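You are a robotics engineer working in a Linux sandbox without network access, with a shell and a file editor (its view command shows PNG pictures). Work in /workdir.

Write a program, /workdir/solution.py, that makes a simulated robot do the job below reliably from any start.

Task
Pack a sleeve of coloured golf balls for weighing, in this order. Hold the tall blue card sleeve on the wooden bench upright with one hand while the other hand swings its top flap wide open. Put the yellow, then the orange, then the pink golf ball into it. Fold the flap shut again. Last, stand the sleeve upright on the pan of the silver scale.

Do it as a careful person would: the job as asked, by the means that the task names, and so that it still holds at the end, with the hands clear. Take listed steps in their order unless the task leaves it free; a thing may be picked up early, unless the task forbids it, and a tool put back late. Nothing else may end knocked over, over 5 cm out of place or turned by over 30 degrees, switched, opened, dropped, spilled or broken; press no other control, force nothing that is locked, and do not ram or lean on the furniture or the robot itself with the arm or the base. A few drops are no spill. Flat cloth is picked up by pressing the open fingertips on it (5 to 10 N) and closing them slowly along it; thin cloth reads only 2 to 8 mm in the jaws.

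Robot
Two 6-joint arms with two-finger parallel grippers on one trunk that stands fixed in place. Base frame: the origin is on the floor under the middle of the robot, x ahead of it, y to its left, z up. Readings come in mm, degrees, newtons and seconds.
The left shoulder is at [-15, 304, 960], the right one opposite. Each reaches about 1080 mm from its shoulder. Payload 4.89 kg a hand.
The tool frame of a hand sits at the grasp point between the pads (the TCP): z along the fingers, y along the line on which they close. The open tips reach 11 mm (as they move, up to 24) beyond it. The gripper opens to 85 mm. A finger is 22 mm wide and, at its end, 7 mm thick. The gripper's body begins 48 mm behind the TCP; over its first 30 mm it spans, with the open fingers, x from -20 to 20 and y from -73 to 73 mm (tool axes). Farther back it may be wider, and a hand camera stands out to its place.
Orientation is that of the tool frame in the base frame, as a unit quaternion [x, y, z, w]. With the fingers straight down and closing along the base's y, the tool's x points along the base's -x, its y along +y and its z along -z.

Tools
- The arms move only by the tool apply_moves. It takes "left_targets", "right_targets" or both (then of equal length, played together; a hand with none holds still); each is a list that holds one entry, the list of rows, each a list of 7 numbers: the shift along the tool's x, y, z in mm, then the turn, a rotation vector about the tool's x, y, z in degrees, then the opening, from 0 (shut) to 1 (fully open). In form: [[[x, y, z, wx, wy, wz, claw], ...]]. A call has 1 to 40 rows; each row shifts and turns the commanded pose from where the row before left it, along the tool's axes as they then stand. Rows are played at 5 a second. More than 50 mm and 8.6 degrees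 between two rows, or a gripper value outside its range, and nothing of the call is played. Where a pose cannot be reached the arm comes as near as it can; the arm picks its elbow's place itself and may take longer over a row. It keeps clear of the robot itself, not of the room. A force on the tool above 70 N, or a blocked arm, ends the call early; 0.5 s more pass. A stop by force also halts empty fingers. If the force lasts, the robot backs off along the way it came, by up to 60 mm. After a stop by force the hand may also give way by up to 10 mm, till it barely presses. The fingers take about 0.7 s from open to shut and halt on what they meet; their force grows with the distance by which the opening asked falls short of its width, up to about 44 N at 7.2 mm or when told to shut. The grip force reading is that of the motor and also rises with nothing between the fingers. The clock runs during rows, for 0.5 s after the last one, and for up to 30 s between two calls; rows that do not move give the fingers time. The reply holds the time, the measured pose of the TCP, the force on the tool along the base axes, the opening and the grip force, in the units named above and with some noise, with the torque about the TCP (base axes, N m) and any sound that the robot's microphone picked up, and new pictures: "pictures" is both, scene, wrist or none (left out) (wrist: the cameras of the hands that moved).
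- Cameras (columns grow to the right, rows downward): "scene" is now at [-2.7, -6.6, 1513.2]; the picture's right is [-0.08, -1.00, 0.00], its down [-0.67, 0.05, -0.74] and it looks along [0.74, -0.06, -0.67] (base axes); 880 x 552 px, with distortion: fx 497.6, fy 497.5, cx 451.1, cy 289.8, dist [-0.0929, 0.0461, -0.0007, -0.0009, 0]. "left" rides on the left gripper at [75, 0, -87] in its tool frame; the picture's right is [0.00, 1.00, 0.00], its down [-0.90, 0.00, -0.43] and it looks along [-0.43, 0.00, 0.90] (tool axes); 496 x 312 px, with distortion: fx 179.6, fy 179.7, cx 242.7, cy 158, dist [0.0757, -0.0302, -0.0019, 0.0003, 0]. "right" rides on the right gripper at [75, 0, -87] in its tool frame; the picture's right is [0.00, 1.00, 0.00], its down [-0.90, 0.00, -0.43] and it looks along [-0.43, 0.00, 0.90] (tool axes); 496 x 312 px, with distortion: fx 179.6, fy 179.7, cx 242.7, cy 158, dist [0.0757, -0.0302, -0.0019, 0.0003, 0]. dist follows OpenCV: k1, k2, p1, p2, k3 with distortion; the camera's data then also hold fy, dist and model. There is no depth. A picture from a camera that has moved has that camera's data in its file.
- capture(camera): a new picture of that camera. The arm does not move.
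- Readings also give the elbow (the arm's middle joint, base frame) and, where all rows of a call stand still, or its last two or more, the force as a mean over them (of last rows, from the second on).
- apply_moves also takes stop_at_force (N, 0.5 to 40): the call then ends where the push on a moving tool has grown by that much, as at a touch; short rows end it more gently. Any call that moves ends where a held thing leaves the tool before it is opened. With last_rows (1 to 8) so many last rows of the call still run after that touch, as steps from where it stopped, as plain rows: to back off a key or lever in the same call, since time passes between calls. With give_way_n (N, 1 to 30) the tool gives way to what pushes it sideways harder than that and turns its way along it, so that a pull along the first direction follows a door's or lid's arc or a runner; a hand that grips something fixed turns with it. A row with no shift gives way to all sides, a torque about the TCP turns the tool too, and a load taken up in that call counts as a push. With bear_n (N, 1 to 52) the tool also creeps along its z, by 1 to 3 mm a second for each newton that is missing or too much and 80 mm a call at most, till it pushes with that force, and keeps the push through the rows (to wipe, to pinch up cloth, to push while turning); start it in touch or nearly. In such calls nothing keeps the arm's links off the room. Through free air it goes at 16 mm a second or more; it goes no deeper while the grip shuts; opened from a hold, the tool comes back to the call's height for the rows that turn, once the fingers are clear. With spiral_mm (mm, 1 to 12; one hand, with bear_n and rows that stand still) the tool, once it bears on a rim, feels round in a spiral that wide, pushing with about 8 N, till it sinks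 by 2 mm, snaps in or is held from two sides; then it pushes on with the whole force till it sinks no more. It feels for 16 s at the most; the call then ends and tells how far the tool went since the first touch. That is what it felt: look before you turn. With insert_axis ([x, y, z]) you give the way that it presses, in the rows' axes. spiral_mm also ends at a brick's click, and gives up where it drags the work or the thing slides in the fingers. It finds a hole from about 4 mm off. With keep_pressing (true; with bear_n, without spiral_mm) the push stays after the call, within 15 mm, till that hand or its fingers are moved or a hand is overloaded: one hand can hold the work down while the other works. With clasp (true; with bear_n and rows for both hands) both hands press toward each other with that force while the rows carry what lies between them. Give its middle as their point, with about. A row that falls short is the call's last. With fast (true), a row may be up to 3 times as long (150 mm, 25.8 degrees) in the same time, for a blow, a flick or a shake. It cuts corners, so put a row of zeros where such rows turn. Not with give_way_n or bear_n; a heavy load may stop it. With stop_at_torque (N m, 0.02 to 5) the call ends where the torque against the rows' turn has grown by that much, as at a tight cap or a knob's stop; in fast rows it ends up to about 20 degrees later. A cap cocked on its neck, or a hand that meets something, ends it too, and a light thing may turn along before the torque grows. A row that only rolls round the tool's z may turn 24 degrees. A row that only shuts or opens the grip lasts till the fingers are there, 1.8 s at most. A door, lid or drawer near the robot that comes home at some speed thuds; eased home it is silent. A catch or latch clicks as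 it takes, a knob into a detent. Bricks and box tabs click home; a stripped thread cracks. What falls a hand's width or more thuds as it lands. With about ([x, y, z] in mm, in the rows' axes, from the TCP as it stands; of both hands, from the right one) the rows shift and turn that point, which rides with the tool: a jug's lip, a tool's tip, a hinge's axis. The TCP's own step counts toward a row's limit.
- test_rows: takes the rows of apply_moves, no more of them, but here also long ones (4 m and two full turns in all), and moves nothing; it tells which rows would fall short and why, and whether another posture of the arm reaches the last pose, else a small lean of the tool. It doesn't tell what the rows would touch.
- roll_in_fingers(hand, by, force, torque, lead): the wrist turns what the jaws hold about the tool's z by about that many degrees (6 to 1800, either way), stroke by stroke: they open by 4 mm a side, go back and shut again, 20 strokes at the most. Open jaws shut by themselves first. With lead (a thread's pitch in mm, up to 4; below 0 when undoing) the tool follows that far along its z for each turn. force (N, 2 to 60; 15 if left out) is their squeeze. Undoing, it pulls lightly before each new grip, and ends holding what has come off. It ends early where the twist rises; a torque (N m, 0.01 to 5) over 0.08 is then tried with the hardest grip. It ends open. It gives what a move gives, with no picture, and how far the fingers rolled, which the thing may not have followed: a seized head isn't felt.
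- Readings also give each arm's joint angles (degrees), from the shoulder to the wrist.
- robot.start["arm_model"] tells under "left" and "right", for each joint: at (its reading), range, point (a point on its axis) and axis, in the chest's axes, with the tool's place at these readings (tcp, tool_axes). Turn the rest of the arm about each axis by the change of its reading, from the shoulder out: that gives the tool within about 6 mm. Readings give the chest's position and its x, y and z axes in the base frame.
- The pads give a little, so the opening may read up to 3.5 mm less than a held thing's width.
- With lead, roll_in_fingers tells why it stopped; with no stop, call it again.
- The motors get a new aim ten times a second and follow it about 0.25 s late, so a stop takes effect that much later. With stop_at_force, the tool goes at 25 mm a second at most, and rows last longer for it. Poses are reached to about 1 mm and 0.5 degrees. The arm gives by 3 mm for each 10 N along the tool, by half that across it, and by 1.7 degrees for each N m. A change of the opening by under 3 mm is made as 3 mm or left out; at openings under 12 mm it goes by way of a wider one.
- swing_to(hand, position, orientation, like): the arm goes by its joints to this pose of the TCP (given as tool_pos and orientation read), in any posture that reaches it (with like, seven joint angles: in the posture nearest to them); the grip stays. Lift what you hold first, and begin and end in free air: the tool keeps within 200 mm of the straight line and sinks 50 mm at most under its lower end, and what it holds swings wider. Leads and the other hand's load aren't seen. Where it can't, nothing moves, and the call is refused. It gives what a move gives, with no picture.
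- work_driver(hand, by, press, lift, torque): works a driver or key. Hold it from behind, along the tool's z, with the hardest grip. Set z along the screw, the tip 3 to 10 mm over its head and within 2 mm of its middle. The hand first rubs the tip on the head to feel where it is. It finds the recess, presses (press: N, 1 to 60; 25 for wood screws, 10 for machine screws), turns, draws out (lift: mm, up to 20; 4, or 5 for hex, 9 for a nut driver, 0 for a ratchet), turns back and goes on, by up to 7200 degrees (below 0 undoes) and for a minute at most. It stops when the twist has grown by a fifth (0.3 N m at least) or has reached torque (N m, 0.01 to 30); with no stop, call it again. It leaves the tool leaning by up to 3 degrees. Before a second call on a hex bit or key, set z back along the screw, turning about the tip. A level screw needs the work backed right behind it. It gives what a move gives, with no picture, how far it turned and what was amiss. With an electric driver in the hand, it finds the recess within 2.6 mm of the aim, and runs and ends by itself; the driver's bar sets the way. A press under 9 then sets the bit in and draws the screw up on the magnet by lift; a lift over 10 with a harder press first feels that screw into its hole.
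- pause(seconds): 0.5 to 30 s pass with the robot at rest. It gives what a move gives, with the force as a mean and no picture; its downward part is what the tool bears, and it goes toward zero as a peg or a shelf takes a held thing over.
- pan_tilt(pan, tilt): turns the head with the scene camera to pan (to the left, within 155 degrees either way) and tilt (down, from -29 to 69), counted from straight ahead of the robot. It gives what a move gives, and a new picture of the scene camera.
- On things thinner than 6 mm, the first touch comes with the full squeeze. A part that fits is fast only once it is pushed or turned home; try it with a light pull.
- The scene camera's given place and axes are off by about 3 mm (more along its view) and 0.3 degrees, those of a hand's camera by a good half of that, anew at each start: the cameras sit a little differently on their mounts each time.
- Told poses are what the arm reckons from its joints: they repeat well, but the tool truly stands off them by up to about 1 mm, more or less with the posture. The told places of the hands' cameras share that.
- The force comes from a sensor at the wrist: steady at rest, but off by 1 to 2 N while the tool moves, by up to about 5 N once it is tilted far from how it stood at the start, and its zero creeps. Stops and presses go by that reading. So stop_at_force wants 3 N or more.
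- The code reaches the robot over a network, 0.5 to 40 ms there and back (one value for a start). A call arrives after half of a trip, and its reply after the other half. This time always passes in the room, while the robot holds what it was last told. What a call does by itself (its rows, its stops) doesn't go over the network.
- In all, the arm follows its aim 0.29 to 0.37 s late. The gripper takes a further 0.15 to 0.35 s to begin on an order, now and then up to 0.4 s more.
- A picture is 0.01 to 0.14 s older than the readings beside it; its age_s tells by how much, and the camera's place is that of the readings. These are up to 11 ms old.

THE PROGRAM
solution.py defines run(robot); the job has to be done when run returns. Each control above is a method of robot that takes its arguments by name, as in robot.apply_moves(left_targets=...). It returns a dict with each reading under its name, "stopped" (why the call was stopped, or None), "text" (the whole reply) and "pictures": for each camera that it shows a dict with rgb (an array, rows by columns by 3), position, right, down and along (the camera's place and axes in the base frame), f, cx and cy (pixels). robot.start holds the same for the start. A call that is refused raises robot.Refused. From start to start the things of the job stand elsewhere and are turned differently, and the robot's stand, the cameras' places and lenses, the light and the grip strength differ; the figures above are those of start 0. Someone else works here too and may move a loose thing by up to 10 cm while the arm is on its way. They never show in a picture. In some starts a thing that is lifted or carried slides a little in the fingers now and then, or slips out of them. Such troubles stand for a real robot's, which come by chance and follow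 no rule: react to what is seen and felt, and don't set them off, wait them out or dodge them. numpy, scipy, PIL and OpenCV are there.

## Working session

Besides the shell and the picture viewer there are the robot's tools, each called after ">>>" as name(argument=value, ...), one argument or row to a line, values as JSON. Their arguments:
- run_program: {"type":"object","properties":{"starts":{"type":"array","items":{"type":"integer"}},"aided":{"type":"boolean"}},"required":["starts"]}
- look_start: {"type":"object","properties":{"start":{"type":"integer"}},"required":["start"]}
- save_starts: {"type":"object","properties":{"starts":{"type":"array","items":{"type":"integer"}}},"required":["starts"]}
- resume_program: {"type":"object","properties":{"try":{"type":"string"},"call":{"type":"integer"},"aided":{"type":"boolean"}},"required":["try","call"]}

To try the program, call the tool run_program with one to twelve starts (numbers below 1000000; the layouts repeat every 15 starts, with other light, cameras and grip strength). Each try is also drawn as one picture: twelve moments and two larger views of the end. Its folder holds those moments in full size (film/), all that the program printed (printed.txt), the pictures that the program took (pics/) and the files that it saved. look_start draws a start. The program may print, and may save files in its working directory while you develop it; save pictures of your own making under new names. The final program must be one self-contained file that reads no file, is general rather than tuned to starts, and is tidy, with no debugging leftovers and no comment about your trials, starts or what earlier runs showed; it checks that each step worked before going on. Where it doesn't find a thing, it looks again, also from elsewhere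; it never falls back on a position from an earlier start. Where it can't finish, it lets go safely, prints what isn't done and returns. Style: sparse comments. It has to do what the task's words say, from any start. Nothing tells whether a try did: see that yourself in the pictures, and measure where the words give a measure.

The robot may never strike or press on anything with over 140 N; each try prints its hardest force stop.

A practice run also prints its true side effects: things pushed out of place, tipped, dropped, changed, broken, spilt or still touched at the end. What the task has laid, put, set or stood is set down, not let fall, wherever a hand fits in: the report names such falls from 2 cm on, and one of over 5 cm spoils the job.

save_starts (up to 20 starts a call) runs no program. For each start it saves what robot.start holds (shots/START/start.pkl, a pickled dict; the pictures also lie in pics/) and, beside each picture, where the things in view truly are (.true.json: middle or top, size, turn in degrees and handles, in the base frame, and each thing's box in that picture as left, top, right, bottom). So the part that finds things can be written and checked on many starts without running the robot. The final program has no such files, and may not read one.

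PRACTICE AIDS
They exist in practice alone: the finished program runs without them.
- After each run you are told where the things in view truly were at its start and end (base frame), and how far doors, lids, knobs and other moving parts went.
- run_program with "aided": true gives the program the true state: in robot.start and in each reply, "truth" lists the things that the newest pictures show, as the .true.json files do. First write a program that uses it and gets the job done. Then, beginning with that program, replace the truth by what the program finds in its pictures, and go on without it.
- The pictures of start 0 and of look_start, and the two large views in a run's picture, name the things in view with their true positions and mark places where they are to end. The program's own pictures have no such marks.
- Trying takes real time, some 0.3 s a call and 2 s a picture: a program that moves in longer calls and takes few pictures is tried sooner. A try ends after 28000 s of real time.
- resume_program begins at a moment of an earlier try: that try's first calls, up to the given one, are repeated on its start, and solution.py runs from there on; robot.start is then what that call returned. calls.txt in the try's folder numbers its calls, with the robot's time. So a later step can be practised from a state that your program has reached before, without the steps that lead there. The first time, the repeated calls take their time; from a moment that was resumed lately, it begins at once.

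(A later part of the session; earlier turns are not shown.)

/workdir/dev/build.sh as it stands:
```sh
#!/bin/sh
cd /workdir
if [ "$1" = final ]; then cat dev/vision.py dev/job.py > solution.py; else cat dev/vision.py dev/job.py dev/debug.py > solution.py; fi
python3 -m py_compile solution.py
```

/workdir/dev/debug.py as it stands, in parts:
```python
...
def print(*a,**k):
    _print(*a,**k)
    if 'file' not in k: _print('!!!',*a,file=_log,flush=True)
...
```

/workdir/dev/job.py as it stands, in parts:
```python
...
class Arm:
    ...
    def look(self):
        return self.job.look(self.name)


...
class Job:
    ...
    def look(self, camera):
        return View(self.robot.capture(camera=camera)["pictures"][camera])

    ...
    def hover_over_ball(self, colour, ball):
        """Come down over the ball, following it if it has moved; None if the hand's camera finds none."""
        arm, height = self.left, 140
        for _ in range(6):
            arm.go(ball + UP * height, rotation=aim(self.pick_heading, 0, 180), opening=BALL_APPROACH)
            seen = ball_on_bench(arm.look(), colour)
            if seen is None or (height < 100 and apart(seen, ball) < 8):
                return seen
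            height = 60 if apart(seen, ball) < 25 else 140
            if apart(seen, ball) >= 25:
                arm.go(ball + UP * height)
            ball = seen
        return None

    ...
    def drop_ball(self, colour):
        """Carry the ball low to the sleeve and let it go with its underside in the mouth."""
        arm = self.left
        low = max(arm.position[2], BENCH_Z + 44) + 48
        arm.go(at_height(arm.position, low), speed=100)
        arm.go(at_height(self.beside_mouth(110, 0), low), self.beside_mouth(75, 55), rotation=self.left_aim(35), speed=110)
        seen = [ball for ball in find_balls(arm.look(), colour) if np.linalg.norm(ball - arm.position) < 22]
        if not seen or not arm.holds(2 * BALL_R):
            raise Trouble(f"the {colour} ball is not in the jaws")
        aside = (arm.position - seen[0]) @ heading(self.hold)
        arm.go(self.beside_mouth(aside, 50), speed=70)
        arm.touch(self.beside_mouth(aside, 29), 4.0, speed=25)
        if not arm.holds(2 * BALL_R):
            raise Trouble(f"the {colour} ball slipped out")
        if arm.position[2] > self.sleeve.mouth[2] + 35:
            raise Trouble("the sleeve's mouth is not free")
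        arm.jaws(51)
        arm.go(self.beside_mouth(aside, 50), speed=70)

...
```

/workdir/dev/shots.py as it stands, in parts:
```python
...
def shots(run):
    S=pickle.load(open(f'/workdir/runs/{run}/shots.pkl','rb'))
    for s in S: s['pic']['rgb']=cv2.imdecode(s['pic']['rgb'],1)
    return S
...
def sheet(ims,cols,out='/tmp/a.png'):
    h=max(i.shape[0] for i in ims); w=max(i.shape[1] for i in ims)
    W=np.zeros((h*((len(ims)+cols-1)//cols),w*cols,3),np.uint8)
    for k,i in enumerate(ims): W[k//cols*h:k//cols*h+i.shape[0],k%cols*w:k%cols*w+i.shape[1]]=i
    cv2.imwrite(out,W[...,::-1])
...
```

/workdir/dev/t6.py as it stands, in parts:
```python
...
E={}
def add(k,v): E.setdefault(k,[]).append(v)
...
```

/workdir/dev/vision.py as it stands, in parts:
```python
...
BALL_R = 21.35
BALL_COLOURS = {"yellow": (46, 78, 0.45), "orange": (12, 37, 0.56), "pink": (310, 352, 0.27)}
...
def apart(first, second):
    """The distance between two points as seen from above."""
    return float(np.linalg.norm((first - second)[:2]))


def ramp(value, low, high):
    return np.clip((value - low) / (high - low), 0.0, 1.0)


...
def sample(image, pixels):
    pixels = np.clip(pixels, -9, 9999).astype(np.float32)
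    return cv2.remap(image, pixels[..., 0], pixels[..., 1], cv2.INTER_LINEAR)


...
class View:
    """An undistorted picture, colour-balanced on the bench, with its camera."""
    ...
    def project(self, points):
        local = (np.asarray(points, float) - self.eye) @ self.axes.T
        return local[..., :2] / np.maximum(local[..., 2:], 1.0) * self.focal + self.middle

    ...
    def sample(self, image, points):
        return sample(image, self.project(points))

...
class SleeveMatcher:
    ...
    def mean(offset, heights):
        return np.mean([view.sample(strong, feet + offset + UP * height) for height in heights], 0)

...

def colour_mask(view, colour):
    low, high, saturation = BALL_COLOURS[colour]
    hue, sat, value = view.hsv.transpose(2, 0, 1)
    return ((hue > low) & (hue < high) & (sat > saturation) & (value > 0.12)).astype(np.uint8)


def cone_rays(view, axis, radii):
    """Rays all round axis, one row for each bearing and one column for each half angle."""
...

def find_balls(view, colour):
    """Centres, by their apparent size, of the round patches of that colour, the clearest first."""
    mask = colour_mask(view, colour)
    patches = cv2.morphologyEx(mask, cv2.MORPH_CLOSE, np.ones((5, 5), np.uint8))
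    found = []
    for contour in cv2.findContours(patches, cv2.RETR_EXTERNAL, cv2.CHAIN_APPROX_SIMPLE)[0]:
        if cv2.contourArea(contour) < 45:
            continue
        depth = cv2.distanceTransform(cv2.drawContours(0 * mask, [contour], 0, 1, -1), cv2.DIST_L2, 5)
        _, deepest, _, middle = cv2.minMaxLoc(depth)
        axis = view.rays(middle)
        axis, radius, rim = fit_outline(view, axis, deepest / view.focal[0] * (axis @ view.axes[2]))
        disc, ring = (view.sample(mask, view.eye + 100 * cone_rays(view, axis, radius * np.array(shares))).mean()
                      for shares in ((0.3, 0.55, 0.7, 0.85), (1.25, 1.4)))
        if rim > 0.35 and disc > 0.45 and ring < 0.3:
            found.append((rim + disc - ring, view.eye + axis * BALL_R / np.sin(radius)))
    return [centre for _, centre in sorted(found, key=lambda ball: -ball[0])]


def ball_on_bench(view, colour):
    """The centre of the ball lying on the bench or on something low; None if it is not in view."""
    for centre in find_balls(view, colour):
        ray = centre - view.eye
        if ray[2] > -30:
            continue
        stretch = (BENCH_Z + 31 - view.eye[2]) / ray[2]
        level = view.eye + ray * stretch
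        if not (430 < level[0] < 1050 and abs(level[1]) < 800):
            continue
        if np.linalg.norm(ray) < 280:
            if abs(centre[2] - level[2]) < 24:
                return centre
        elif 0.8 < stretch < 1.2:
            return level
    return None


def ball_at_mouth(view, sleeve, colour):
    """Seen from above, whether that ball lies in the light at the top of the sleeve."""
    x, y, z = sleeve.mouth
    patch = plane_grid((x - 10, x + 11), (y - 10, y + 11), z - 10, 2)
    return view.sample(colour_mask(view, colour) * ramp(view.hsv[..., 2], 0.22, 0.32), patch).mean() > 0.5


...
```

```bash
cd /workdir; cat dev/debug.py; cat dev/lg.sh; cat dev/an.py; cat dev/shots.py; cat dev/t6.py
```

```text
# ======== development wrapper
import pickle as _pk, sys as _sys, time as _time
np.set_printoptions(precision=1,suppress=True,linewidth=220)
_log=open('log.txt','w')
def _p(*a): print(*a,file=_log,flush=True)
class _Spy:
    def __init__(s,r): s._r=r; s.start=r.start; s.Refused=r.Refused; s.n=0; s.truth=r.start.get('truth'); s.last=r.start; s.shots=[]; s.balls=[]; s.pan=None
    def __getattr__(s,name):
        def call(**kw):
            r=getattr(s._r,name)(**kw); s.n+=1
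            if 'left_tool_pos' in r: s.last=r
            s.truth=r.get('truth')
            f=_sys._getframe(1); st=[]
            while f and f.f_code.co_name!='run':
                if f.f_code.co_name not in('play','travel','look','go','attempt'): st.append(f.f_code.co_name)
                f=f.f_back
            tr=''
            for t in s.truth or []:
                if t['name']=='ball sleeve': tr+=f" S{t['centre']} y{t['yaw']} t{t['tilt']}"
                if t['name']=='sleeve end flap': tr+=f" FLAP {t['now']}"
                if t['name']=='kitchen scale pan' and t['top']!=getattr(s,'pan',None): tr+=f" PAN {t['top']}"; s.pan=t['top']
            bs=[t['centre'] for t in s.truth or [] if t['name']=='golf ball']
            for b in bs:
                if not any(np.linalg.norm(np.subtract(b,o))<2.5 for o in s.balls): tr+=f" B{b}"; s.balls.append(b)
            h='left' if 'left_targets' in kw else 'right' if 'right_targets' in kw else None
            d=f"{h} {r[h+'_tool_pos']} F{r[h+'_contact_force']} w{r[h+'_grip_width']}/{r[h+'_finger_force']} j7 {r[h+'_joint angles'][6]}" if h else f"{name} {kw}"
            extra=[l for l in r.get('text','').split('\n') if not l.startswith(('left_','right_','left joints','right joints','chest','head','t:'))] if name!='capture' else ''
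            _p(s.n,r.get('t'),'<'.join(st[:2]),d,extra or '',tr)
            for c,p in (r.get('pictures') or {}).items():
                q=dict(p); q['rgb']=cv2.imencode('.png',p['rgb'])[1]
                s.shots.append(dict(n=s.n,cam=c,pic=q,truth=s.truth,where=st,state={k:v for k,v in s.last.items() if k not in('pictures','truth','text','arm_model')}))
            return r
        return call
def _wrap(name):
    f=globals()[name]
    def g(*a,**k):
        r=f(*a,**k); _p('     ',name,[x for x in a if isinstance(x,str)],'->',r); return r
    globals()[name]=g
for _n in ('find_sleeve','flap_angle','ball_on_bench','find_scale','find_bench_edge','foot_level','ball_at_mouth'):
    if _n in globals(): _wrap(_n)
_print=print
def print(*a,**k):
    _print(*a,**k)
    if 'file' not in k: _print('!!!',*a,file=_log,flush=True)
_run=run
def run(robot):
    spy=_Spy(robot)
    try: _run(spy)
    finally: _pk.dump(spy.shots,open('shots.pkl','wb'))
#!/bin/sh
python3 - "$@" <<'P'
import re,sys
last=None
for l in open(f'/workdir/runs/{sys.argv[1]}/log.txt'):
    l=l.rstrip()
    l=re.sub(r'array\(|np.float64','',l); l=re.sub(r'(\d\.\d\d)\d+',r'\1',l); l=re.sub(r'<(take_sleeve|put_ball)','',l); l=l.replace(', ',',')
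    l=re.sub(r'\.0\b','',l); l=re.sub(r' j7 \S+','',l); l=l.replace("capture {'camera': ","cap ").replace('None ','')
    l=l.replace("the force on the tool changed by as much as was asked; the commanded pose now lies on the row's line,as far along as the tool got","TOUCH")
    m=re.search(r' S\[.*?\] y\S+ t\S+( FLAP \S+)?',l)
    if m:
        k=re.sub(r'(FLAP -?\d+)\.\d',r'\1',m.group(0))
        if k==last: l=l.replace(m.group(0),'')
        last=k
    if re.match(r"\d+ \S+ cap '\w+'}\s*$",l) and len(sys.argv)<3: continue
    print(re.sub(r' +',' ',l))
P
import sys,re,numpy as np,glob
np.set_printoptions(precision=0,suppress=True,linewidth=200)
def nums(s): return np.array([float(x) for x in re.findall(r'-?\d+\.?\d*',s)])
for run in sorted(sum([glob.glob('/workdir/runs/'+a+'*') for a in sys.argv[1:]],[])):
    out=[]; S=None; gripped=False
    for l in open(run+'/log.txt'):
        m=re.search(r' S(\[.*?\]) y(\S+) t(\S+)',l)
        if m and not gripped:
            s=nums(m.group(1))
            if S is not None and np.linalg.norm(s-S)>4: out.append(f"sleeve moved at {l.split()[0]} {l.split()[2]} {S}->{s} y{m.group(2)}")
            S=s
        if 'jaws<grasp' in l: gripped=True
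        if m and float(m.group(3))>2: out.append(f"{l.split()[0]} tilt {m.group(3)}")
        if 'PAN' in l and l.split()[0]!='1': out.append(f"{l.split()[0]} "+re.search(r'PAN \[.*?\]',l).group(0))
        if 'stopped' in l and 'as much as was asked' not in l: out.append(l.strip()[:330])
        if 'heard' in l and 'shut_flap' not in l: out.append(l.split()[0]+' '+l.split()[2]+' '+re.search(r"heard[^']*",l).group(0))
        m=re.match(r'(\d+) \S+ (\S+) left (\[.*?\]) F.* w(4[0-3]\.\d)',l)
        if m:
            p=nums(m.group(3)); bs=[nums(b) for b in re.findall(r' B(\[.*?\])',l)]
            bs=[b-p for b in bs if np.linalg.norm(b-p)<30]
            if bs: out.append(f"{m.group(1)}:{bs[0]}w{m.group(4)}")
    print(run.split('/')[-1],' | '.join(out))
import pickle,cv2,sys,numpy as np
def shots(run):
    S=pickle.load(open(f'/workdir/runs/{run}/shots.pkl','rb'))
    for s in S: s['pic']['rgb']=cv2.imdecode(s['pic']['rgb'],1)
    return S
def tr(s,name):
    t=[t for t in s['truth'] or [] if t['name']==name]
    return t[0] if t else None
def sheet(ims,cols,out='/tmp/a.png'):
    h=max(i.shape[0] for i in ims); w=max(i.shape[1] for i in ims)
    W=np.zeros((h*((len(ims)+cols-1)//cols),w*cols,3),np.uint8)
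    for k,i in enumerate(ims): W[k//cols*h:k//cols*h+i.shape[0],k%cols*w:k%cols*w+i.shape[1]]=i
    cv2.imwrite(out,W[...,::-1])
if __name__=='__main__':
    ims=[]
    for a in sys.argv[2:]:
        run,ns=a.split(':'); S=shots(run)
        for n in ns.split(','):
            for s in S:
                if s['n']==int(n):
                    im=s['pic']['rgb'].copy()
                    if s['cam']=='scene': im=im[100:412,200:696].copy()
                    cv2.putText(im,f"{run} {n} {s['cam']}",(2,12),0,.45,(255,0,0)); ims.append(im)
    sheet(ims,int(sys.argv[1]))
import sys,glob; sys.path.insert(0,'dev')
from shots import *
exec(open('dev/vision.py').read())
from scipy.spatial.transform import Rotation as Ro
np.set_printoptions(precision=1,suppress=True,linewidth=200)
E={}
def add(k,v): E.setdefault(k,[]).append(v)
cols=list(BALL_COLOURS)
for r in sorted(glob.glob('runs/01[1-4]*')):
    S=shots(r[5:])
    for s in S:
        st=s['state']; z=Ro.from_quat(st['right_orientation']).apply([0,0,1]); az=np.degrees(np.arctan2(z[1],z[0])); foot=np.array(st['right_tool_pos'])+heading(az)*11-UP*73
        if s['where'][0]=='carry_sleeve':
            l=foot_level(View(s['pic']),Sleeve(foot,az),az); add('level'+(' pan' if foot[0]>690 and foot[2]>920 else ''),l-foot[2])
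    pt=[s for s in S if s['where'][0]=='put_ball'][2::3]
    for s,c in zip(pt,cols):
        st=s['state']; foot=np.array(st['right_tool_pos'])+heading(98)*11; foot[2]=900; v=View(s['pic']); x,y,z=foot+UP*133
        add('mouth '+c,100*v.sample(colour_mask(v,c)*ramp(v.hsv[...,2],.22,.32),plane_grid((x-10,x+11),(y-10,y+11),z-10,2)).mean())
        add('fp wrist '+c,ball_on_bench(v,c) is not None)
    sc=[s for s in S if s['cam']=='scene'][-4:]
    for k,s in enumerate(sc):
        v=View(s['pic'])
        for c in cols[:k+1]:
            if '64' not in r: add('fp scene '+c,ball_on_bench(v,c) is not None)
    g=[s for s in S if s['where'][0]=='grasp_sleeve'][:3]; t=tr(g[0],'ball sleeve')
    if t:
        true=Sleeve(np.array([*t['centre'][:2],900.]),t['yaw'])
        for nm,s in (('near',g[1]),('close',g[2])):
            v=View(s['pic'])
            for d in (10,15,25,40,80):
                for a in range(0,360,45):
                    h=replace(true,foot=true.foot+heading(true.yaw+a)*d); q=snap_sleeve([v],h); add(f'{nm} accept {d}',q.fit>.55 and apart(q.foot,h.foot)<8)
for k,v in E.items():
    v=np.array(v,float); print(k,len(v),'mean %.2f'%v.mean(),np.sort(v)[[0,1,2,-3,-2,-1]])
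```

```bash
cd /workdir; cat > dev/t7.py <<'E'
import sys,glob; sys.path.insert(0,'dev')
from shots import *
src=open('dev/vision.py').read()
src=src.replace("found.append((rim + disc - ring, view.eye + axis * BALL_R / np.sin(radius)))","found.append((rim + disc - ring, view.eye + axis * BALL_R / np.sin(radius))); LAST.append((found[-1][1],rim,disc,ring,axis,radius))")
LAST=[]
exec(src)
np.set_printoptions(precision=2,suppress=True,linewidth=200)
T={True:[],False:[]}; ims=[]
for r in sorted(glob.glob('runs/01[1-4]*')):
    if '64' in r: continue
    S=shots(r[5:])
    for s in S:
        v=View(s['pic']); LAST.clear()
        b=ball_on_bench(v,'orange')
        if b is None: continue
        c,rim,disc,ring,axis,radius=min(LAST,key=lambda l:apart(l[0],b))
        hsv=v.sample(v.hsv,v.eye+100*cone_rays(v,axis,radius*np.array([.3,.55,.7]))).reshape(-1,3)
        true=b[1]>0
        T[true].append([s['cam']=='scene',*b,c[2],rim,disc,ring,*np.median(hsv,0),np.linalg.norm(c-v.eye)])
        if not true and len(ims)<12:
            p=v.project(b).astype(int); im=cv2.copyMakeBorder(np.clip(v.rgb,0,255).astype(np.uint8),50,50,50,50,0)[p[1]:p[1]+100,p[0]:p[0]+100]; ims.append(cv2.resize(im,None,fx=2,fy=2))
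for k,v in T.items():
    v=np.array(v)
    for sc in (0,1):
        w=v[v[:,0]==sc]; print(k,'scene' if sc else 'wrist',len(w)); print(np.percentile(w,[0,5,50,95,100],axis=0))
sheet(ims,6)
E
python3 dev/t7.py
```

```text
True wrist 130
[[  0.   614.48 128.54 927.96 877.91   0.85   0.77   0.    20.98   0.73   0.54 121.59]
 [  0.   616.27 130.72 929.05 902.73   0.97   0.82   0.    21.76   0.78   0.58 122.72]
 [  0.   667.46 184.2  931.23 931.56   1.     0.94   0.    23.57   0.87   0.67 233.59]
 [  0.   718.85 240.27 936.98 936.98   1.     0.97   0.02  26.41   0.91   0.75 792.77]
 [  0.   732.91 293.44 940.18 940.18   1.     1.     0.14  27.75   0.93   0.8  880.75]]
True scene 112
[[   1.    619.8   129.29  931.    890.41    0.98    0.8     0.     25.12    0.71    0.78  890.26]
 [   1.    623.56  130.49  931.    901.16    1.      0.83    0.     25.93    0.75    0.81  895.26]
 [   1.    672.33  182.76  931.    913.05    1.      0.94    0.     28.01    0.8     0.82  927.35]
 [   1.    726.78  236.77  931.    922.81    1.      0.97    0.     30.17    0.84    0.87  988.03]
 [   1.    727.73  238.04  931.    926.53    1.      0.98    0.     31.2     0.87    0.89 1013.87]]
False wrist 162
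[[   0.    637.99 -441.6   931.    515.21    0.57    0.53    0.     15.14    0.57    0.26  249.68]
 [   0.    763.23 -439.27  931.    872.06    0.62    0.58    0.     29.33    0.58    0.53  354.38]
 [   0.    812.04 -384.98  931.    891.63    0.7     0.69    0.06   30.39    0.59    0.59  425.25]
 [   0.    904.34 -333.56  931.    924.88    0.83    0.82    0.12   31.54    0.68    0.65  475.18]
 [   0.    962.76 -232.55  944.01  944.01    0.9     0.97    0.21   33.74    0.87    0.68  694.95]]
False scene 7
[[   1.    438.61 -448.46  931.    799.6     0.43    0.5     0.03   29.45    0.57    0.13  639.87]
 [   1.    439.15 -447.47  931.    815.02    0.46    0.51    0.03   29.58    0.57    0.14  650.95]
 [   1.    449.05 -362.04  931.    893.42    0.6     0.63    0.18   30.99    0.57    0.2   840.01]
 [   1.    469.11 -133.82  931.   1002.42    0.71    0.81    0.24   33.14    0.58    0.24 1022.21]
 [   1.    475.73 -127.    931.   1010.05    0.72    0.84    0.25   33.16    0.58    0.24 1050.7 ]]
```

View /tmp/a.png

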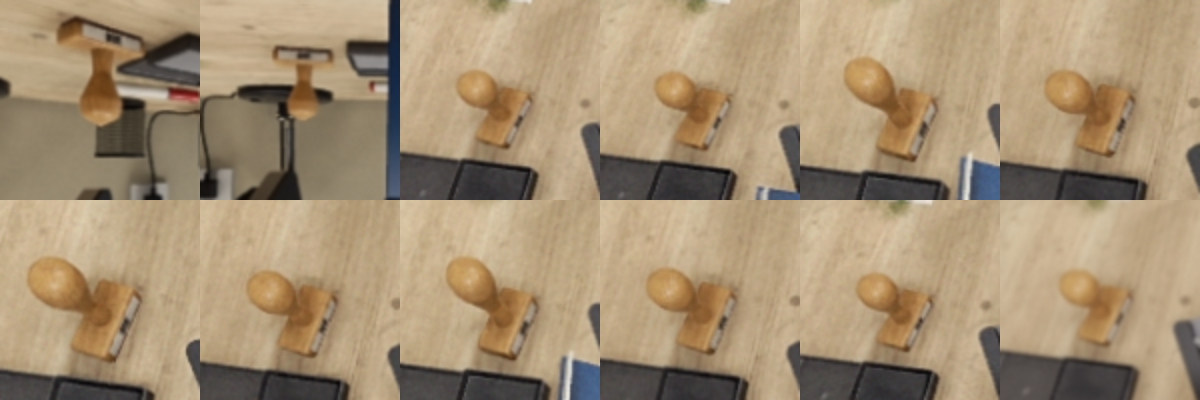

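```bash
cd /workdir; python3 - <<'E'
s=open('dev/vision.py').read()
s=s.replace('''def colour_mask(view, colour):
    low, high, saturation = BALL_COLOURS[colour]
    hue, sat, value = view.hsv.transpose(2, 0, 1)
    return ((hue > low) & (hue < high) & (sat > saturation) & (value > 0.12)).astype(np.uint8)
''','''def colour_mask(view, colour, brightness):
    low, high, saturation = BALL_COLOURS[colour]
    hue, sat, value = view.hsv.transpose(2, 0, 1)
    return ((hue > low) & (hue < high) & (sat > saturation) & (value > brightness)).astype(np.uint8)
''')
s=s.replace('''def find_balls(view, colour):
    """Centres, by their apparent size, of the round patches of that colour, the clearest first."""
    mask = colour_mask(view, colour)
''','''def find_balls(view, colour, brightness):
    """Centres, by their apparent size, of the round patches of that colour, the clearest first."""
    mask = colour_mask(view, colour, brightness)
''')
s=s.replace('''def ball_on_bench(view, colour):
    """The centre of the ball lying on the bench or on something low; None if it is not in view."""
    for centre in find_balls(view, colour):
''','''def ball_on_bench(view, colour, around=None):
    """The centre of the ball lying on the bench or on something low; None if it is not in view."""
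    for centre in find_balls(view, colour, 0.3 if around is None else 0.12):
''')
s=s.replace('''        if not (430 < level[0] < 1050 and abs(level[1]) < 800):
            continue
''','''        if not (430 < level[0] < 1050 and abs(level[1]) < 800) or (around is not None and apart(level, around) > 150):
            continue
''')
s=s.replace('''view.sample(colour_mask(view, colour) * ramp(view.hsv[..., 2], 0.22, 0.32), patch).mean() > 0.5''','''view.sample(colour_mask(view, colour, 0.27), patch).mean() > 0.5''')
open('dev/vision.py','w').write(s)
s=open('dev/job.py').read()
s=s.replace("seen = ball_on_bench(arm.look(), colour)","seen = ball_on_bench(arm.look(), colour, ball)")
s=s.replace("find_balls(arm.look(), colour)","find_balls(arm.look(), colour, 0.12)")
open('dev/job.py','w').write(s)
s=open('dev/t6.py').read()
s=s.replace("colour_mask(v,c)*ramp(v.hsv[...,2],.22,.32)","colour_mask(v,c,.27)").replace("add('fp wrist '+c,ball_on_bench(v,c) is not None)","add('fp wrist '+c,ball_on_bench(v,c,foot) is not None)")
s=s[:s.index("    g=[s for s in S if s['where'][0]=='grasp_sleeve']")]+s[s.index("for k,v in E.items()"):]
open('dev/t6b.py','w').write(s)
E
python3 dev/t6b.py; cat dev/tv.py; dev/build.sh
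```

```text
level 72 mean 0.47 [-3. -2. -1.  2.  3.  3.]
level pan 22 mean -2.68 [-44. -10.  -5.   1.   2.   2.]
mouth yellow 23 mean 4.28 [ 0.   0.   0.   0.   0.  98.3]
fp wrist yellow 23 mean 0.00 [0. 0. 0. 0. 0. 0.]
mouth orange 23 mean 0.00 [0. 0. 0. 0. 0. 0.]
fp wrist orange 23 mean 0.00 [0. 0. 0. 0. 0. 0.]
mouth pink 23 mean 95.04 [ 33.9  90.9  92.6 100.  100.  100. ]
fp wrist pink 23 mean 0.04 [0. 0. 0. 0. 0. 1.]
fp scene yellow 88 mean 0.00 [0. 0. 0. 0. 0. 0.]
fp scene orange 66 mean 0.00 [0. 0. 0. 0. 0. 0.]
fp scene pink 44 mean 0.00 [0. 0. 0. 0. 0. 0.]
import sys,time; sys.path.insert(0,'dev')
from cam import load,truth
from vision import *
np.set_printoptions(precision=1,suppress=True,linewidth=200)
E=[];EB=[];ES=[];ED=[]
for s in range(75):
    t0=time.time()
    v=View(load(s)['pictures']['scene']); T=truth(s); L=truth(s%15)
    sl=find_sleeve(v,45.); t1=time.time()
    if sl is None: print(s,'no sleeve')
    else:
        e=np.r_[sl.foot[:2]-T[0]['centre'][:2],wrap(sl.yaw-T[0]['yaw']),sl.fit*100]; E.append(e)
        if abs(e[2])>8 or np.abs(e[:2]).max()>12: print(s,'sleeve',e)
    pan=np.array([t for t in L if t['name']=='kitchen scale pan'][0]['top'])
    sc=find_scale(v); t2=time.time()
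    if sc is None: print(s,'no scale')
    else:
        e=np.r_[sc.pan[:2]-pan[:2],sc.yaw]; ES.append(e)
        if np.abs(e).max()>12: print(s,'scale',e)
    ed=find_bench_edge(v,pan[1]-150); ED.append([(ed or 0)-pan[0]])
    for c,y in (('yellow',198),('orange',300),('pink',403)):
        b=ball_on_bench(v,c)
        if b is None: print(s,'no',c)
        else:
            e=b[:2]-pan[:2]-[-89,y]; EB.append(e)
            if np.abs(e).max()>16: print(s,c,e)
print(t1-t0,t2-t1)
for n,e in (('sleeve',E),('scale',ES),('ball',EB),('edge',ED)): print(n,*np.percentile(e,[0,10,50,90,100],axis=0))
```

>>> run_program(
  starts=[0],
  aided=true,
)

```text
start 0: the program ran to its end; ended at 148 s after 91 calls; force stops 0; side effects: sleeve broken; picture: runs/018_start0/film.png
truly, at the start (base frame, mm): ball sleeve middle [642.0, -273.0, 966.0], turned -82.0 degrees; sleeve end flap middle [638.0, -273.0, 1052.0], turned to 44.8 degrees (shut 0.0, open 150.0); golf ball middle [669.0, 78.0, 935.0], turned -100.0 degrees; golf ball middle [669.0, 180.0, 935.0], turned -110.0 degrees; golf ball middle [669.0, 283.0, 935.0], turned -79.0 degrees; kitchen scale pan top [758.0, -120.0, 918.0], turned -90.0 degrees; golf ball middle [720.0, 129.0, 935.0], turned -107.0 degrees
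truly, at the end (base frame, mm): ball sleeve middle [623.0, -260.0, 966.0], turned 8.0 degrees; sleeve end flap middle [623.0, -264.0, 1052.0], turned to 44.5 degrees (shut 0.0, open 150.0); golf ball middle [669.0, 78.0, 935.0], turned -100.0 degrees; golf ball middle [669.0, 180.0, 935.0], turned -110.0 degrees; golf ball middle [669.0, 283.0, 935.0], turned -79.0 degrees; kitchen scale pan top [758.0, -120.0, 918.0], turned -90.0 degrees; kitchen scale tare button middle [654.0, -175.0, 919.0], slid to -0.0 (shut 0.0, open 2.0); kitchen scale middle [740.0, -120.0, 909.0], turned -90.0 degrees; sphere case hook middle [653.0, 494.0, 930.0], turned to 0.0 degrees (shut 0.0, open 60.0); rubber stamp middle [820.0, -380.0, 939.0], turned -99.0 degrees; sphere case lid middle [698.0, 460.0, 957.0], turned to -0.0 degrees (shut 0.0, open 110.0); ink pad middle [845.0, -275.0, 908.0], turned -90.0 degrees; tester lever middle [775.0, 631.0, 1183.0], turned to -0.0 degrees (shut 0.0, open 55.0); reference sphere case middle [700.0, 460.0, 915.0], turned 90.0 degrees
truly, parts that move: sleeve end flap turns from 0 (shut) to 150 (open) degrees: 44.8 at the start, 44.5 to 44.8 on the way, 44.5 at the end; sphere case hook turns from 0 (shut) to 60 (open) degrees: 0 at the start, 0 to 0 on the way, 0 at the end; sphere case lid turns from 0 (shut) to 110 (open) degrees: -0 at the start, -0 to -0 on the way, -0 at the end; tester lever turns from 0 (shut) to 55 (open) degrees: -0 at the start, -0 to -0 on the way, -0 at the end; kitchen scale tare button slides from 0 (shut) to 2 (open) mm: -0 at the start, -0 to -0 on the way, -0 at the end; label printer power button slides from 0 (shut) to 2 (open) mm: -0 at the start, -0 to -0 on the way, -0 at the end; right test bench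 drawer slides from 0 (shut) to 415 (open) mm: 0 at the start, 0 to 0 on the way, 0 at the end
the jaws did not get the sleeve
the sleeve is no longer where it was
the jaws did not get the sleeve
the sleeve is no longer where it was
the sleeve is no longer where it was
no luck in 5 tries; not done: hold the sleeve upright, swing the flap open, put in the yellow ball, put in the orange ball, put in the pink ball, fold the flap shut, stand the sleeve on the scale
```

```bash
cd /workdir; dev/lg.sh 018_start0 | cut -c1-260 | head -90
```

```text
1 3.4 park<survey left [400.3,470,1230] F[-0.2,-0.1,0.1] w85.1/0.1 S[642,-273,966] y-82 t0 FLAP 44.8 PAN [758,-120,918] B[669,78,935] B[669,180,935] B[669,283,935]
2 4.3 search<survey pan_tilt {'pan': -5,'tilt': 42} 
 find_scale [] -> Scale(top=[ 736.,-118., 918.]),yaw=0)
3 6.1 search<survey pan_tilt {'pan': -5,'tilt': 42} 
 find_bench_edge [] -> 564
4 7.2 search<hover_over_sleeve pan_tilt {'pan': -5,'tilt': 42} 
 find_sleeve [] -> Sleeve(foot=[ 638.7,-270.7, 900. ]),yaw=(-83.57),flap=45,fit=(0.92))
5 11.3 hover_over_sleeve<grip_sleeve right [559.2,-280.3,1115.2] F[-0.2,-0.1,0.1] w85.1/0.1 
 find_sleeve [] -> Sleeve(foot=[ 640.7,-272.3, 900. ]),yaw=(-82.47),flap=45,fit=(0.96))
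7 14.1 grip_sleeve<bring_sleeve right [546,-284.9,1028.2] F[-1.7,-0.5,-1.7] w85.1/0.1 B[771,78,935]
9 16.9 grip_sleeve<bring_sleeve right [630.8,-274.3,972.6] F[-1.7,-0.4,-1.5] w85.1/0 
11 18.7 jaws<squeeze_sleeve right [630.9,-273.8,972.5] F[-2.1,-0.3,-1.3] w51.2/0.1 
12 20.2 jaws<squeeze_sleeve right [630.9,-273.8,972.5] F[-1.8,-0.3,-1.5] w46.5/4.5 S[642,-272,967] y-82 t0 FLAP 44.8
13 21.7 jaws<squeeze_sleeve right [630.9,-273.8,972.5] F[-1.7,-0.7,-1.4] w51.2/0.1 S[642,-273,966] y-82 t0 FLAP 44.8
14 23.2 jaws<squeeze_sleeve right [630.9,-273.8,972.5] F[-2,-0.3,-1.2] w46.5/6.5 S[642,-272,967] y-82 t0 FLAP 44.8
15 24.3 lift_sleeve<bring_sleeve right [630.9,-273.8,982.7] F[-1.2,-0.3,-1.3] w46.5/6.7 S[642,-273,977] y-82 t0 FLAP 44.7
 foot_level [] -> 912
17 29.1 shift_sleeve<bring_sleeve right [623.1,-271.9,982.6] F[0,-1.1,-0.9] w46.5/6.7 S[621,-261,976] y8 t0 FLAP 44.7
18 31.1 touch<stand_sleeve right [623.9,-272,972.4] F[0.4,-0.6,0.1] w46.5/7 ["stopped in row 7 (right hand): TOUCH"] S[622,-261,967] y8 t0 FLAP 44.6
19 32.4 jaws<release_sleeve right [623.9,-272,972.4] F[0.5,-0.9,-0.5] w54/0 S[622,-261,966] y8 t0 FLAP 44.6
20 34.1 jaws<release_sleeve right [623.9,-272,972.4] F[0.2,-0.9,-0.7] w84.8/0 
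21 37 release_sleeve right [641,-400,1122.5] F[0.5,-0.9,-1.5] w84.8/0.1 
22 38 search<hover_over_sleeve pan_tilt {'pan': -5,'tilt': 42} 
 find_sleeve [] -> Sleeve(foot=[ 619. ,-258.4, 900. ]),yaw=(6.94),flap=45,fit=(0.84))
23 42.8 hover_over_sleeve<grip_sleeve right [539.9,-268.9,1115.3] F[-0.2,-0.8,-0.4] w84.8/0.1 
 find_sleeve [] -> Sleeve(foot=[ 622. ,-260.1, 900. ]),yaw=(7.36),flap=45,fit=(0.90))
25 45.3 grip_sleeve<bring_sleeve right [526.9,-271.9,1028] F[-1.2,-0.6,-1.2] w84.8/0.1 
27 48.1 grip_sleeve<bring_sleeve right [611.5,-260.9,972.7] F[-1.3,0.3,-1.6] w84.8/0 B[720,129,935]
29 49.9 jaws<squeeze_sleeve right [611.4,-260.9,972.7] F[-1.5,-0.2,-1.1] w50.7/0.1 
30 52 jaws<squeeze_sleeve right [611.4,-261,972.8] F[-1.1,0,-1.4] w47.9/0 ['heard: crack','stopped in row 2 (right hand): the held thing left the tool; the commanded pose is now the measured one'] S[623,-260,966] y8 t0 FLAP 44.6
31 53.1 jaws<squeeze_sleeve right [611.4,-261,972.8] F[-1.2,-0.1,-1.7] w50.7/0.1 
32 54.6 jaws<squeeze_sleeve right [611.4,-261,972.8] F[-1.2,0.1,-1.7] w44.8/0 
33 55.9 jaws<squeeze_sleeve right [611.3,-261,972.8] F[-1.2,0.4,-1.8] w50.7/0.1 
34 57.4 jaws<squeeze_sleeve right [611.4,-261,972.8] F[-1.1,-0.1,-1.5] w44/0.1 
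!!! the jaws did not get the sleeve
35 58.9 jaws<release_sleeve right [611.4,-261,972.8] F[-1.1,0.2,-1.3] w54/0.1 
36 60.4 jaws<release_sleeve right [611.4,-261,972.8] F[-1.1,0.4,-1.4] w84.8/0.1 
37 63.3 release_sleeve right [481.8,-278.4,1123] F[-0.6,-0.7,-1.4] w84.8/0 
38 64.3 search<survey pan_tilt {'pan': -5,'tilt': 42} 
 find_scale [] -> Scale(top=[ 736.,-118., 918.]),yaw=0)
39 65.9 search<survey pan_tilt {'pan': -5,'tilt': 42} 
 find_bench_edge [] -> 564
40 67.1 search<hover_over_sleeve pan_tilt {'pan': -5,'tilt': 42} 
 find_sleeve [] -> Sleeve(foot=[ 619.1,-258.4, 900. ]),yaw=(7.02),flap=45,fit=(0.77))
41 70.2 hover_over_sleeve<grip_sleeve right [540.1,-268.1,1114.9] F[-0.2,-0.5,-0.5] w84.8/0 
 find_sleeve [] -> Sleeve(foot=[ 622.4,-258.9, 900. ]),yaw=(7.36),flap=45,fit=(0.78))
43 72.9 grip_sleeve<bring_sleeve right [527.8,-271.5,1028.2] F[-1,-0.3,-1.7] w84.8/0.1 
45 75.7 grip_sleeve<bring_sleeve right [611.4,-260.3,972.1] F[-1,-1,-1.8] w84.8/0 
!!! the sleeve is no longer where it was
47 77.3 jaws<release_sleeve right [611.4,-260.3,972.1] F[-0.7,-0.9,-1.7] w54/0 
48 79.2 jaws<release_sleeve right [611.4,-260.3,972.1] F[-1.1,-0.7,-1.7] w84.8/0.1 
49 82.1 release_sleeve right [482.1,-275.2,1122.5] F[-1.1,0,-2.1] w84.8/0 
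50 83.1 search<survey pan_tilt {'pan': -5,'tilt': 42} 
 find_scale [] -> Scale(top=[ 736.,-118., 918.]),yaw=0)
51 84.7 search<survey pan_tilt {'pan': -5,'tilt': 42} 
 find_bench_edge [] -> 564
52 85.9 search<hover_over_sleeve pan_tilt {'pan': -5,'tilt': 42} 
 find_sleeve [] -> Sleeve(foot=[ 618.9,-258.3, 900. ]),yaw=(7.12),flap=45,fit=(0.76))
53 89.2 hover_over_sleeve<grip_sleeve right [539.1,-269.1,1114.7] F[-0.5,-0.8,-0.8] w84.8/0 
 find_sleeve [] -> Sleeve(foot=[ 622.8,-259.3, 900. ]),yaw=(6.75),flap=45,fit=(0.77))
55 91.9 grip_sleeve<bring_sleeve right [527.6,-269.8,1028.4] F[-1,-0.2,-1.6] w84.8/0.1 
57 94.7 grip_sleeve<bring_sleeve right [613.1,-261.1,973.3] F[-1.6,-0.4,-1.9] w84.8/0 
59 96.5 jaws<squeeze_sleeve right [613,-261.2,973.3] F[-1.6,-0.9,-1.9] w50.7/0.2 
60 98 jaws<squeeze_sleeve right [613.1,-261.1,973.3] F[-1.7,-0.5,-2] w45.9/0 
61 99.5 jaws<squeeze_sleeve right [613,-261.2,973.3] F[-1.6,-0.5,-1.7] w50.7/0 
62 101 jaws<squeeze_sleeve right [613,-261.2,973.3] F[-1.3,-0.7,-1.9] w44.8/0 
63 102.5 jaws<squeeze_sleeve right [613,-261.1,973.3] F[-2,-0.9,-1.9] w50.7/0.1 
64 103.8 jaws<squeeze_sleeve right [613,-261.2,973.3] F[-1.8,-0.8,-2] w44/0.1 
!!! the jaws did not get the sleeve
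65 105.3 jaws<release_sleeve right [613.1,-261.2,973.3] F[-1.9,-0.6,-1.8] w54/0 
66 106.8 jaws<release_sleeve right [613.1,-261.2,973.3] F[-2.3,-0.7,-1.5] w84.8/0.1 
67 109.8 release_sleeve right [484.2,-280.4,1123.1] F[-1.4,0.1,-1.9] w84.8/0.1 
68 110.8 search<survey pan_tilt {'pan': -5,'tilt': 42} 
 find_scale [] -> Scale(top=[ 736.,-118., 918.]),yaw=0)
69 112.4 search<survey pan_tilt {'pan': -5,'tilt': 42} 
 find_bench_edge [] -> 564
70 113.6 search<hover_over_sleeve pan_tilt {'pan': -5,'tilt': 42} 
 find_sleeve [] -> Sleeve(foot=[ 619.2,-258.5, 900. ]),yaw=(7.06),flap=45,fit=(0.77))
71 116.9 hover_over_sleeve<grip_sleeve right [539.3,-268.2,1115] F[-0.4,-0.8,-1] w84.8/0 
 find_sleeve [] -> Sleeve(foot=[ 622.5,-259.4, 900. ]),yaw=(7.19),flap=45,fit=(0.78))
73 119.5 grip_sleeve<bring_sleeve right [527.4,-271.1,1028.6] F[-1.6,-1.1,-2.1] w84.8/0 
75 122.3 grip_sleeve<bring_sleeve right [612.1,-260.5,972] F[-1.2,-0.4,-2.1] w84.8/0.1 
!!! the sleeve is no longer where it was
77 124.1 jaws<release_sleeve right [612.1,-260.7,971.9] F[-1,-0.7,-1.7] w54/0.1 
78 125.8 jaws<release_sleeve right [612.1,-260.7,971.9] F[-1.1,-0.7,-1.6] w85.1/0.1 
79 128.7 release_sleeve right [483.7,-277.2,1122.4] F[-0.6,-0.6,-2.1] w85.1/0.2 
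80 129.7 search<survey pan_tilt {'pan': -5,'tilt': 42} 
 find_scale [] -> Scale(top=[ 736.,-118., 918.]),yaw=0)
81 131.3 search<survey pan_tilt {'pan': -5,'tilt': 42} 
 find_bench_edge [] -> 564
```

View /workdir/runs/018_start0/film.png

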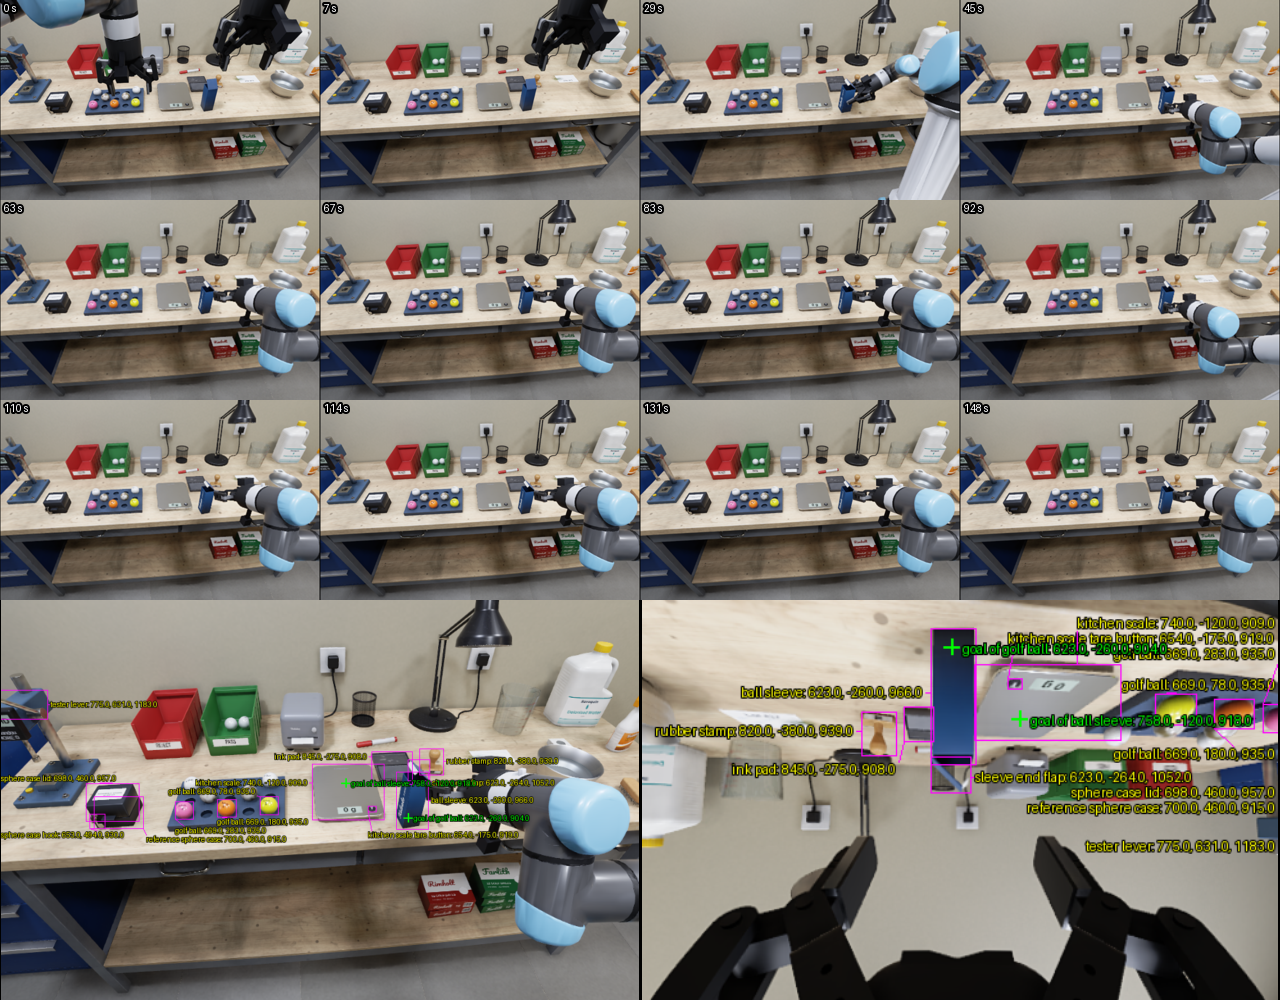

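```bash
cd /workdir; cat dev/x1.py; for r in 015_start64 016_start64 017_start64; do echo == $r; ls runs/$r; cat runs/$r/printed.txt | cut -c1-220 | head -60; done; sed -n 28,34p runs/018_start0/calls.txt | cut -c1-400; grep -n "^3[01] \|^29 \|^12 \|^14 " runs/018_start0/log.txt | cut -c1-400
```

```text
def run(robot):
    job=Job(robot); a=job.right
    for c in (46,45.5,46,45,46,44.5,46,44,46,43.5,46,43,46,42,46,45):
        a.jaws(54); a.jaws(c); w=a.width,a.reading('finger_force'); job.note(robot.pause(seconds=2))
        print(c,w,a.width,a.reading('finger_force'),a.reading('contact_force'))
== 015_start64
calls.txt
film
film.png
printed.txt
solution.py
49 48.8 0.1 [-0.7, 0.5, -2.2]
48 47.7 0.0 [-0.8, 0.6, -2.1]
47 46.7 0.1 [-0.9, 0.4, -2.0]
46 46.0 0.1 [-0.6, 0.4, -2.1]
45 45.6 2.3 [-0.7, 0.5, -2.1]
44 44.5 0.0 [-0.6, 0.4, -2.1]
43 43.1 0.2 [-0.7, 0.6, -2.2]
41.5 42.8 3.6 [-0.5, 0.4, -1.6]
38 42.0 23.2 [-0.5, 0.5, -2.0]
41.5 42.8 45 45.2 0.1 [-0.6, 0.4, -2.2]
41.5 42.8 46 46.4 0.1 [-0.6, 0.4, -2.0]
41.5 42.8 47 47.7 0.1 [-0.7, 0.5, -2.1]
41.5 42.0 48 48.5 0.1 [-0.5, -0.3, -2.0]
== 016_start64
calls.txt
film
film.png
pics
printed.txt
solution.py
50 (50.0, 0.0) 50.0 0.0 [-0.9, -0.3, -1.6] [[592.0, -391.0, 966.0, 47.0, 47.0, 133.0]]
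49 (49.2, 0.0) 49.2 0.1 [-1.0, -0.5, -1.8] [[592.0, -391.0, 966.0, 47.0, 47.0, 133.0]]
48.5 (48.1, 0.0) 48.1 0.1 [-0.8, -0.4, -1.5] [[592.0, -391.0, 966.0, 47.0, 47.0, 133.0]]
48 (48.1, 0.1) 48.1 0.0 [-0.8, -0.4, -1.7] [[592.0, -391.0, 966.0, 47.0, 47.0, 133.0]]
47.5 (47.1, 0.1) 47.1 0.1 [-0.8, -0.2, -1.6] [[592.0, -391.0, 966.0, 47.0, 47.0, 133.0]]
47 (47.1, 0.1) 47.1 0.1 [-0.7, -0.2, -1.6] [[592.0, -391.0, 966.0, 47.0, 47.0, 133.0]]
48 (48.1, 0.0) 48.1 0.0 [-0.7, -0.4, -1.6] [[592.0, -391.0, 966.0, 47.0, 47.0, 133.0]]
47 (47.1, 0.1) 47.1 0.1 [-0.6, -0.3, -1.6] [[592.0, -391.0, 966.0, 47.0, 47.0, 133.0]]
46.5 (46.7, 1.8) 46.7 1.3 [-0.9, -0.3, -1.8] [[592.0, -391.0, 967.0, 47.0, 47.0, 133.0]]
47 (47.7, 0.1) 47.7 0.0 [-0.7, -0.3, -1.7] [[592.0, -391.0, 966.0, 47.0, 47.0, 133.0]]
46 (46.7, 2.6) 46.7 2.5 [-0.6, -0.3, -1.7] [[592.0, -391.0, 967.0, 47.0, 47.0, 133.0]]
47 (47.7, 0.1) 47.7 0.0 [-0.7, -0.2, -1.6] [[592.0, -391.0, 966.0, 47.0, 47.0, 133.0]]
47.5 (47.7, 0.1) 47.7 0.0 [-0.6, -0.3, -1.8] [[592.0, -391.0, 966.0, 47.0, 47.0, 133.0]]
== 017_start64
calls.txt
film
film.png
pics
printed.txt
solution.py
46 (46.7, 1.3) 46.7 1.1 [-0.9, -0.4, -1.7]
45.5 (46.7, 3.0) 46.7 3.2 [-1.0, -0.4, -1.7]
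46 (46.7, 1.2) 46.7 0.8 [-1.0, -0.4, -1.7]
45 (46.4, 4.6) 46.4 4.6 [-0.9, -0.3, -1.7]
46 (46.7, 1.6) 46.7 1.6 [-0.9, -0.4, -1.7]
44.5 (46.4, 8.6) 46.4 8.7 [-0.7, -0.3, -1.6]
46 (46.7, 3.1) 46.7 3.0 [-0.8, -0.3, -1.7]
44 (46.0, 9.1) 46.0 9.3 [-0.8, -0.3, -1.7]
46 (46.7, 1.2) 46.7 0.7 [-0.7, -0.4, -1.6]
43.5 (46.0, 12.1) 46.0 12.2 [-0.7, -0.4, -1.4]
46 (46.7, 1.5) 46.7 1.5 [-0.6, -0.2, -1.6]
43 (46.0, 13.4) 46.0 13.7 [-0.7, -0.5, -1.6]
46 (46.7, 1.1) 46.7 1.9 [-0.7, -0.4, -1.7]
42 (45.6, 19.8) 45.6 15.7 [-0.7, -0.4, 1.3]
46 (46.4, 1.7) 46.4 2.1 [-0.9, 0.1, -1.7]
45 (47.7, 2.5) 45.2 0.0 [-1.0, 0.2, -1.5]
28 48.1 s capture
29 49.9 s apply_moves
30 52.0 s apply_moves
31 53.1 s apply_moves
32 54.6 s apply_moves
33 55.9 s apply_moves
34 57.4 s apply_moves
16:12 20.2 jaws<squeeze_sleeve right [630.9, -273.8, 972.5] F[-1.8, -0.3, -1.5] w46.5/4.5 j7 -5.2   S[642.0, -272.0, 967.0] y-82.0 t0 FLAP 44.8
18:14 23.2 jaws<squeeze_sleeve right [630.9, -273.8, 972.5] F[-2.0, -0.3, -1.2] w46.5/6.5 j7 -5.2   S[642.0, -272.0, 967.0] y-82.0 t0 FLAP 44.8
36:29 49.9 jaws<squeeze_sleeve right [611.4, -260.9, 972.7] F[-1.5, -0.2, -1.1] w50.7/0.1 j7 -4.3   S[622.0, -261.0, 966.0] y8.0 t0 FLAP 44.6
37:30 52.0 jaws<squeeze_sleeve right [611.4, -261.0, 972.8] F[-1.1, 0.0, -1.4] w47.9/0.0 j7 -4.3 ['heard: crack', 'stopped in row 2 (right hand): the held thing left the tool; the commanded pose is now the measured one']  S[623.0, -260.0, 966.0] y8.0 t0 FLAP 44.6
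38:31 53.1 jaws<squeeze_sleeve right [611.4, -261.0, 972.8] F[-1.2, -0.1, -1.7] w50.7/0.1 j7 -4.3   S[623.0, -260.0, 966.0] y8.0 t0 FLAP 44.6
```

```bash
cd /workdir; python3 dev/shots.py 3 018_start0:24,26,28,42,44,46; tail -12 runs/015_start64/solution.py; tail -5 runs/015_start64/calls.txt; grep -n "def grasp_sleeve" -A32 dev/job_v1.py; grep -n "def jaws" -A8 dev/job_v1.py
```

```text
        Job(robot).run()
    except Trouble as trouble:
        print(trouble)

def run(robot):
    job=Job(robot); a=job.right
    for c in (49,48,47,46,45,44,43,41.5,38):
        a.jaws(54); a.jaws(c); job.note(robot.pause(seconds=0.5))
        print(c,a.width,a.reading('finger_force'),a.reading('contact_force'))
    for c0,c in ((41.5,45),(41.5,46),(41.5,47),(41.5,48)):
        a.jaws(c0); w=a.width; a.jaws(c); job.note(robot.pause(seconds=0.5))
        print(c0,w,c,a.width,a.reading('finger_force'),a.reading('contact_force'))
52 67.5 s apply_moves
53 68.5 s pause
54 69.5 s apply_moves
55 70.7 s apply_moves
56 71.7 s pause
137:    def grasp_sleeve(self):
138-        arm = self.right
139-        for _ in range(6):
140-            sleeve = self.search(lambda view: find_sleeve(view, self.flap), "sleeve")
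141-            azimuth = self.grasp_heading(sleeve)
142-            arm.go(sleeve.foot - heading(azimuth) * 80 + UP * 215, rotation=aim(azimuth, 20), opening=JAW_SPAN)
143-            far = arm.look()
144-            x, y = sleeve.foot[:2]
145-            seen = find_sleeve(far, self.flap, xs=(x - 130, x + 130), ys=(y - 130, y + 130))
146-            if seen is None or np.linalg.norm(seen.foot - sleeve.foot) > 30:
147-                continue
148-            azimuth = self.grasp_heading(seen)
149-            arm.go(self.hold_point(seen.foot, azimuth) - heading(azimuth) * 85 + UP * 55, rotation=aim(azimuth, HOLD_TILT))
150-            near = arm.look()
151-            seen = snap_sleeve([far, near], seen)
152-            azimuth += wrap(4 * (seen.yaw - azimuth)) / 4
153-            point = self.hold_point(seen.foot, azimuth)
154-            arm.go(point - heading(azimuth) * 55 + UP * 20, point, rotation=aim(azimuth, HOLD_TILT), speed=80)
155-            arm.look()
156-            arm.jaws(54)
157-            arm.jaws(HOLD_OPENING)
158-            if self.holding():
159-                self.sleeve = replace(seen, yaw=azimuth + 90 * round(wrap(seen.yaw - azimuth) / 90))
160-                self.hold = azimuth
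161-                return
162-        raise Trouble("could not grip the sleeve")
163-
164-    def carry_sleeve(self, foot, azimuth, clearance):
165-        arm, start = self.right, self.sleeve.foot
166-        level = UP * (max(start[2], foot[2]) + clearance + HOLD_HEIGHT)
167-        flat = np.array([1.0, 1.0, 0.0])
168-        arm.go(arm.position * flat + level, speed=50)
169-        arm.look()
75:    def jaws(self, opening):
76-        self.opening = opening
77-        self.play([np.zeros(6)])
78-
79-    def look(self):
80-        return self.job.look(self.name)
81-
82-
83-# ---------------------------------------------------------------- the job
```

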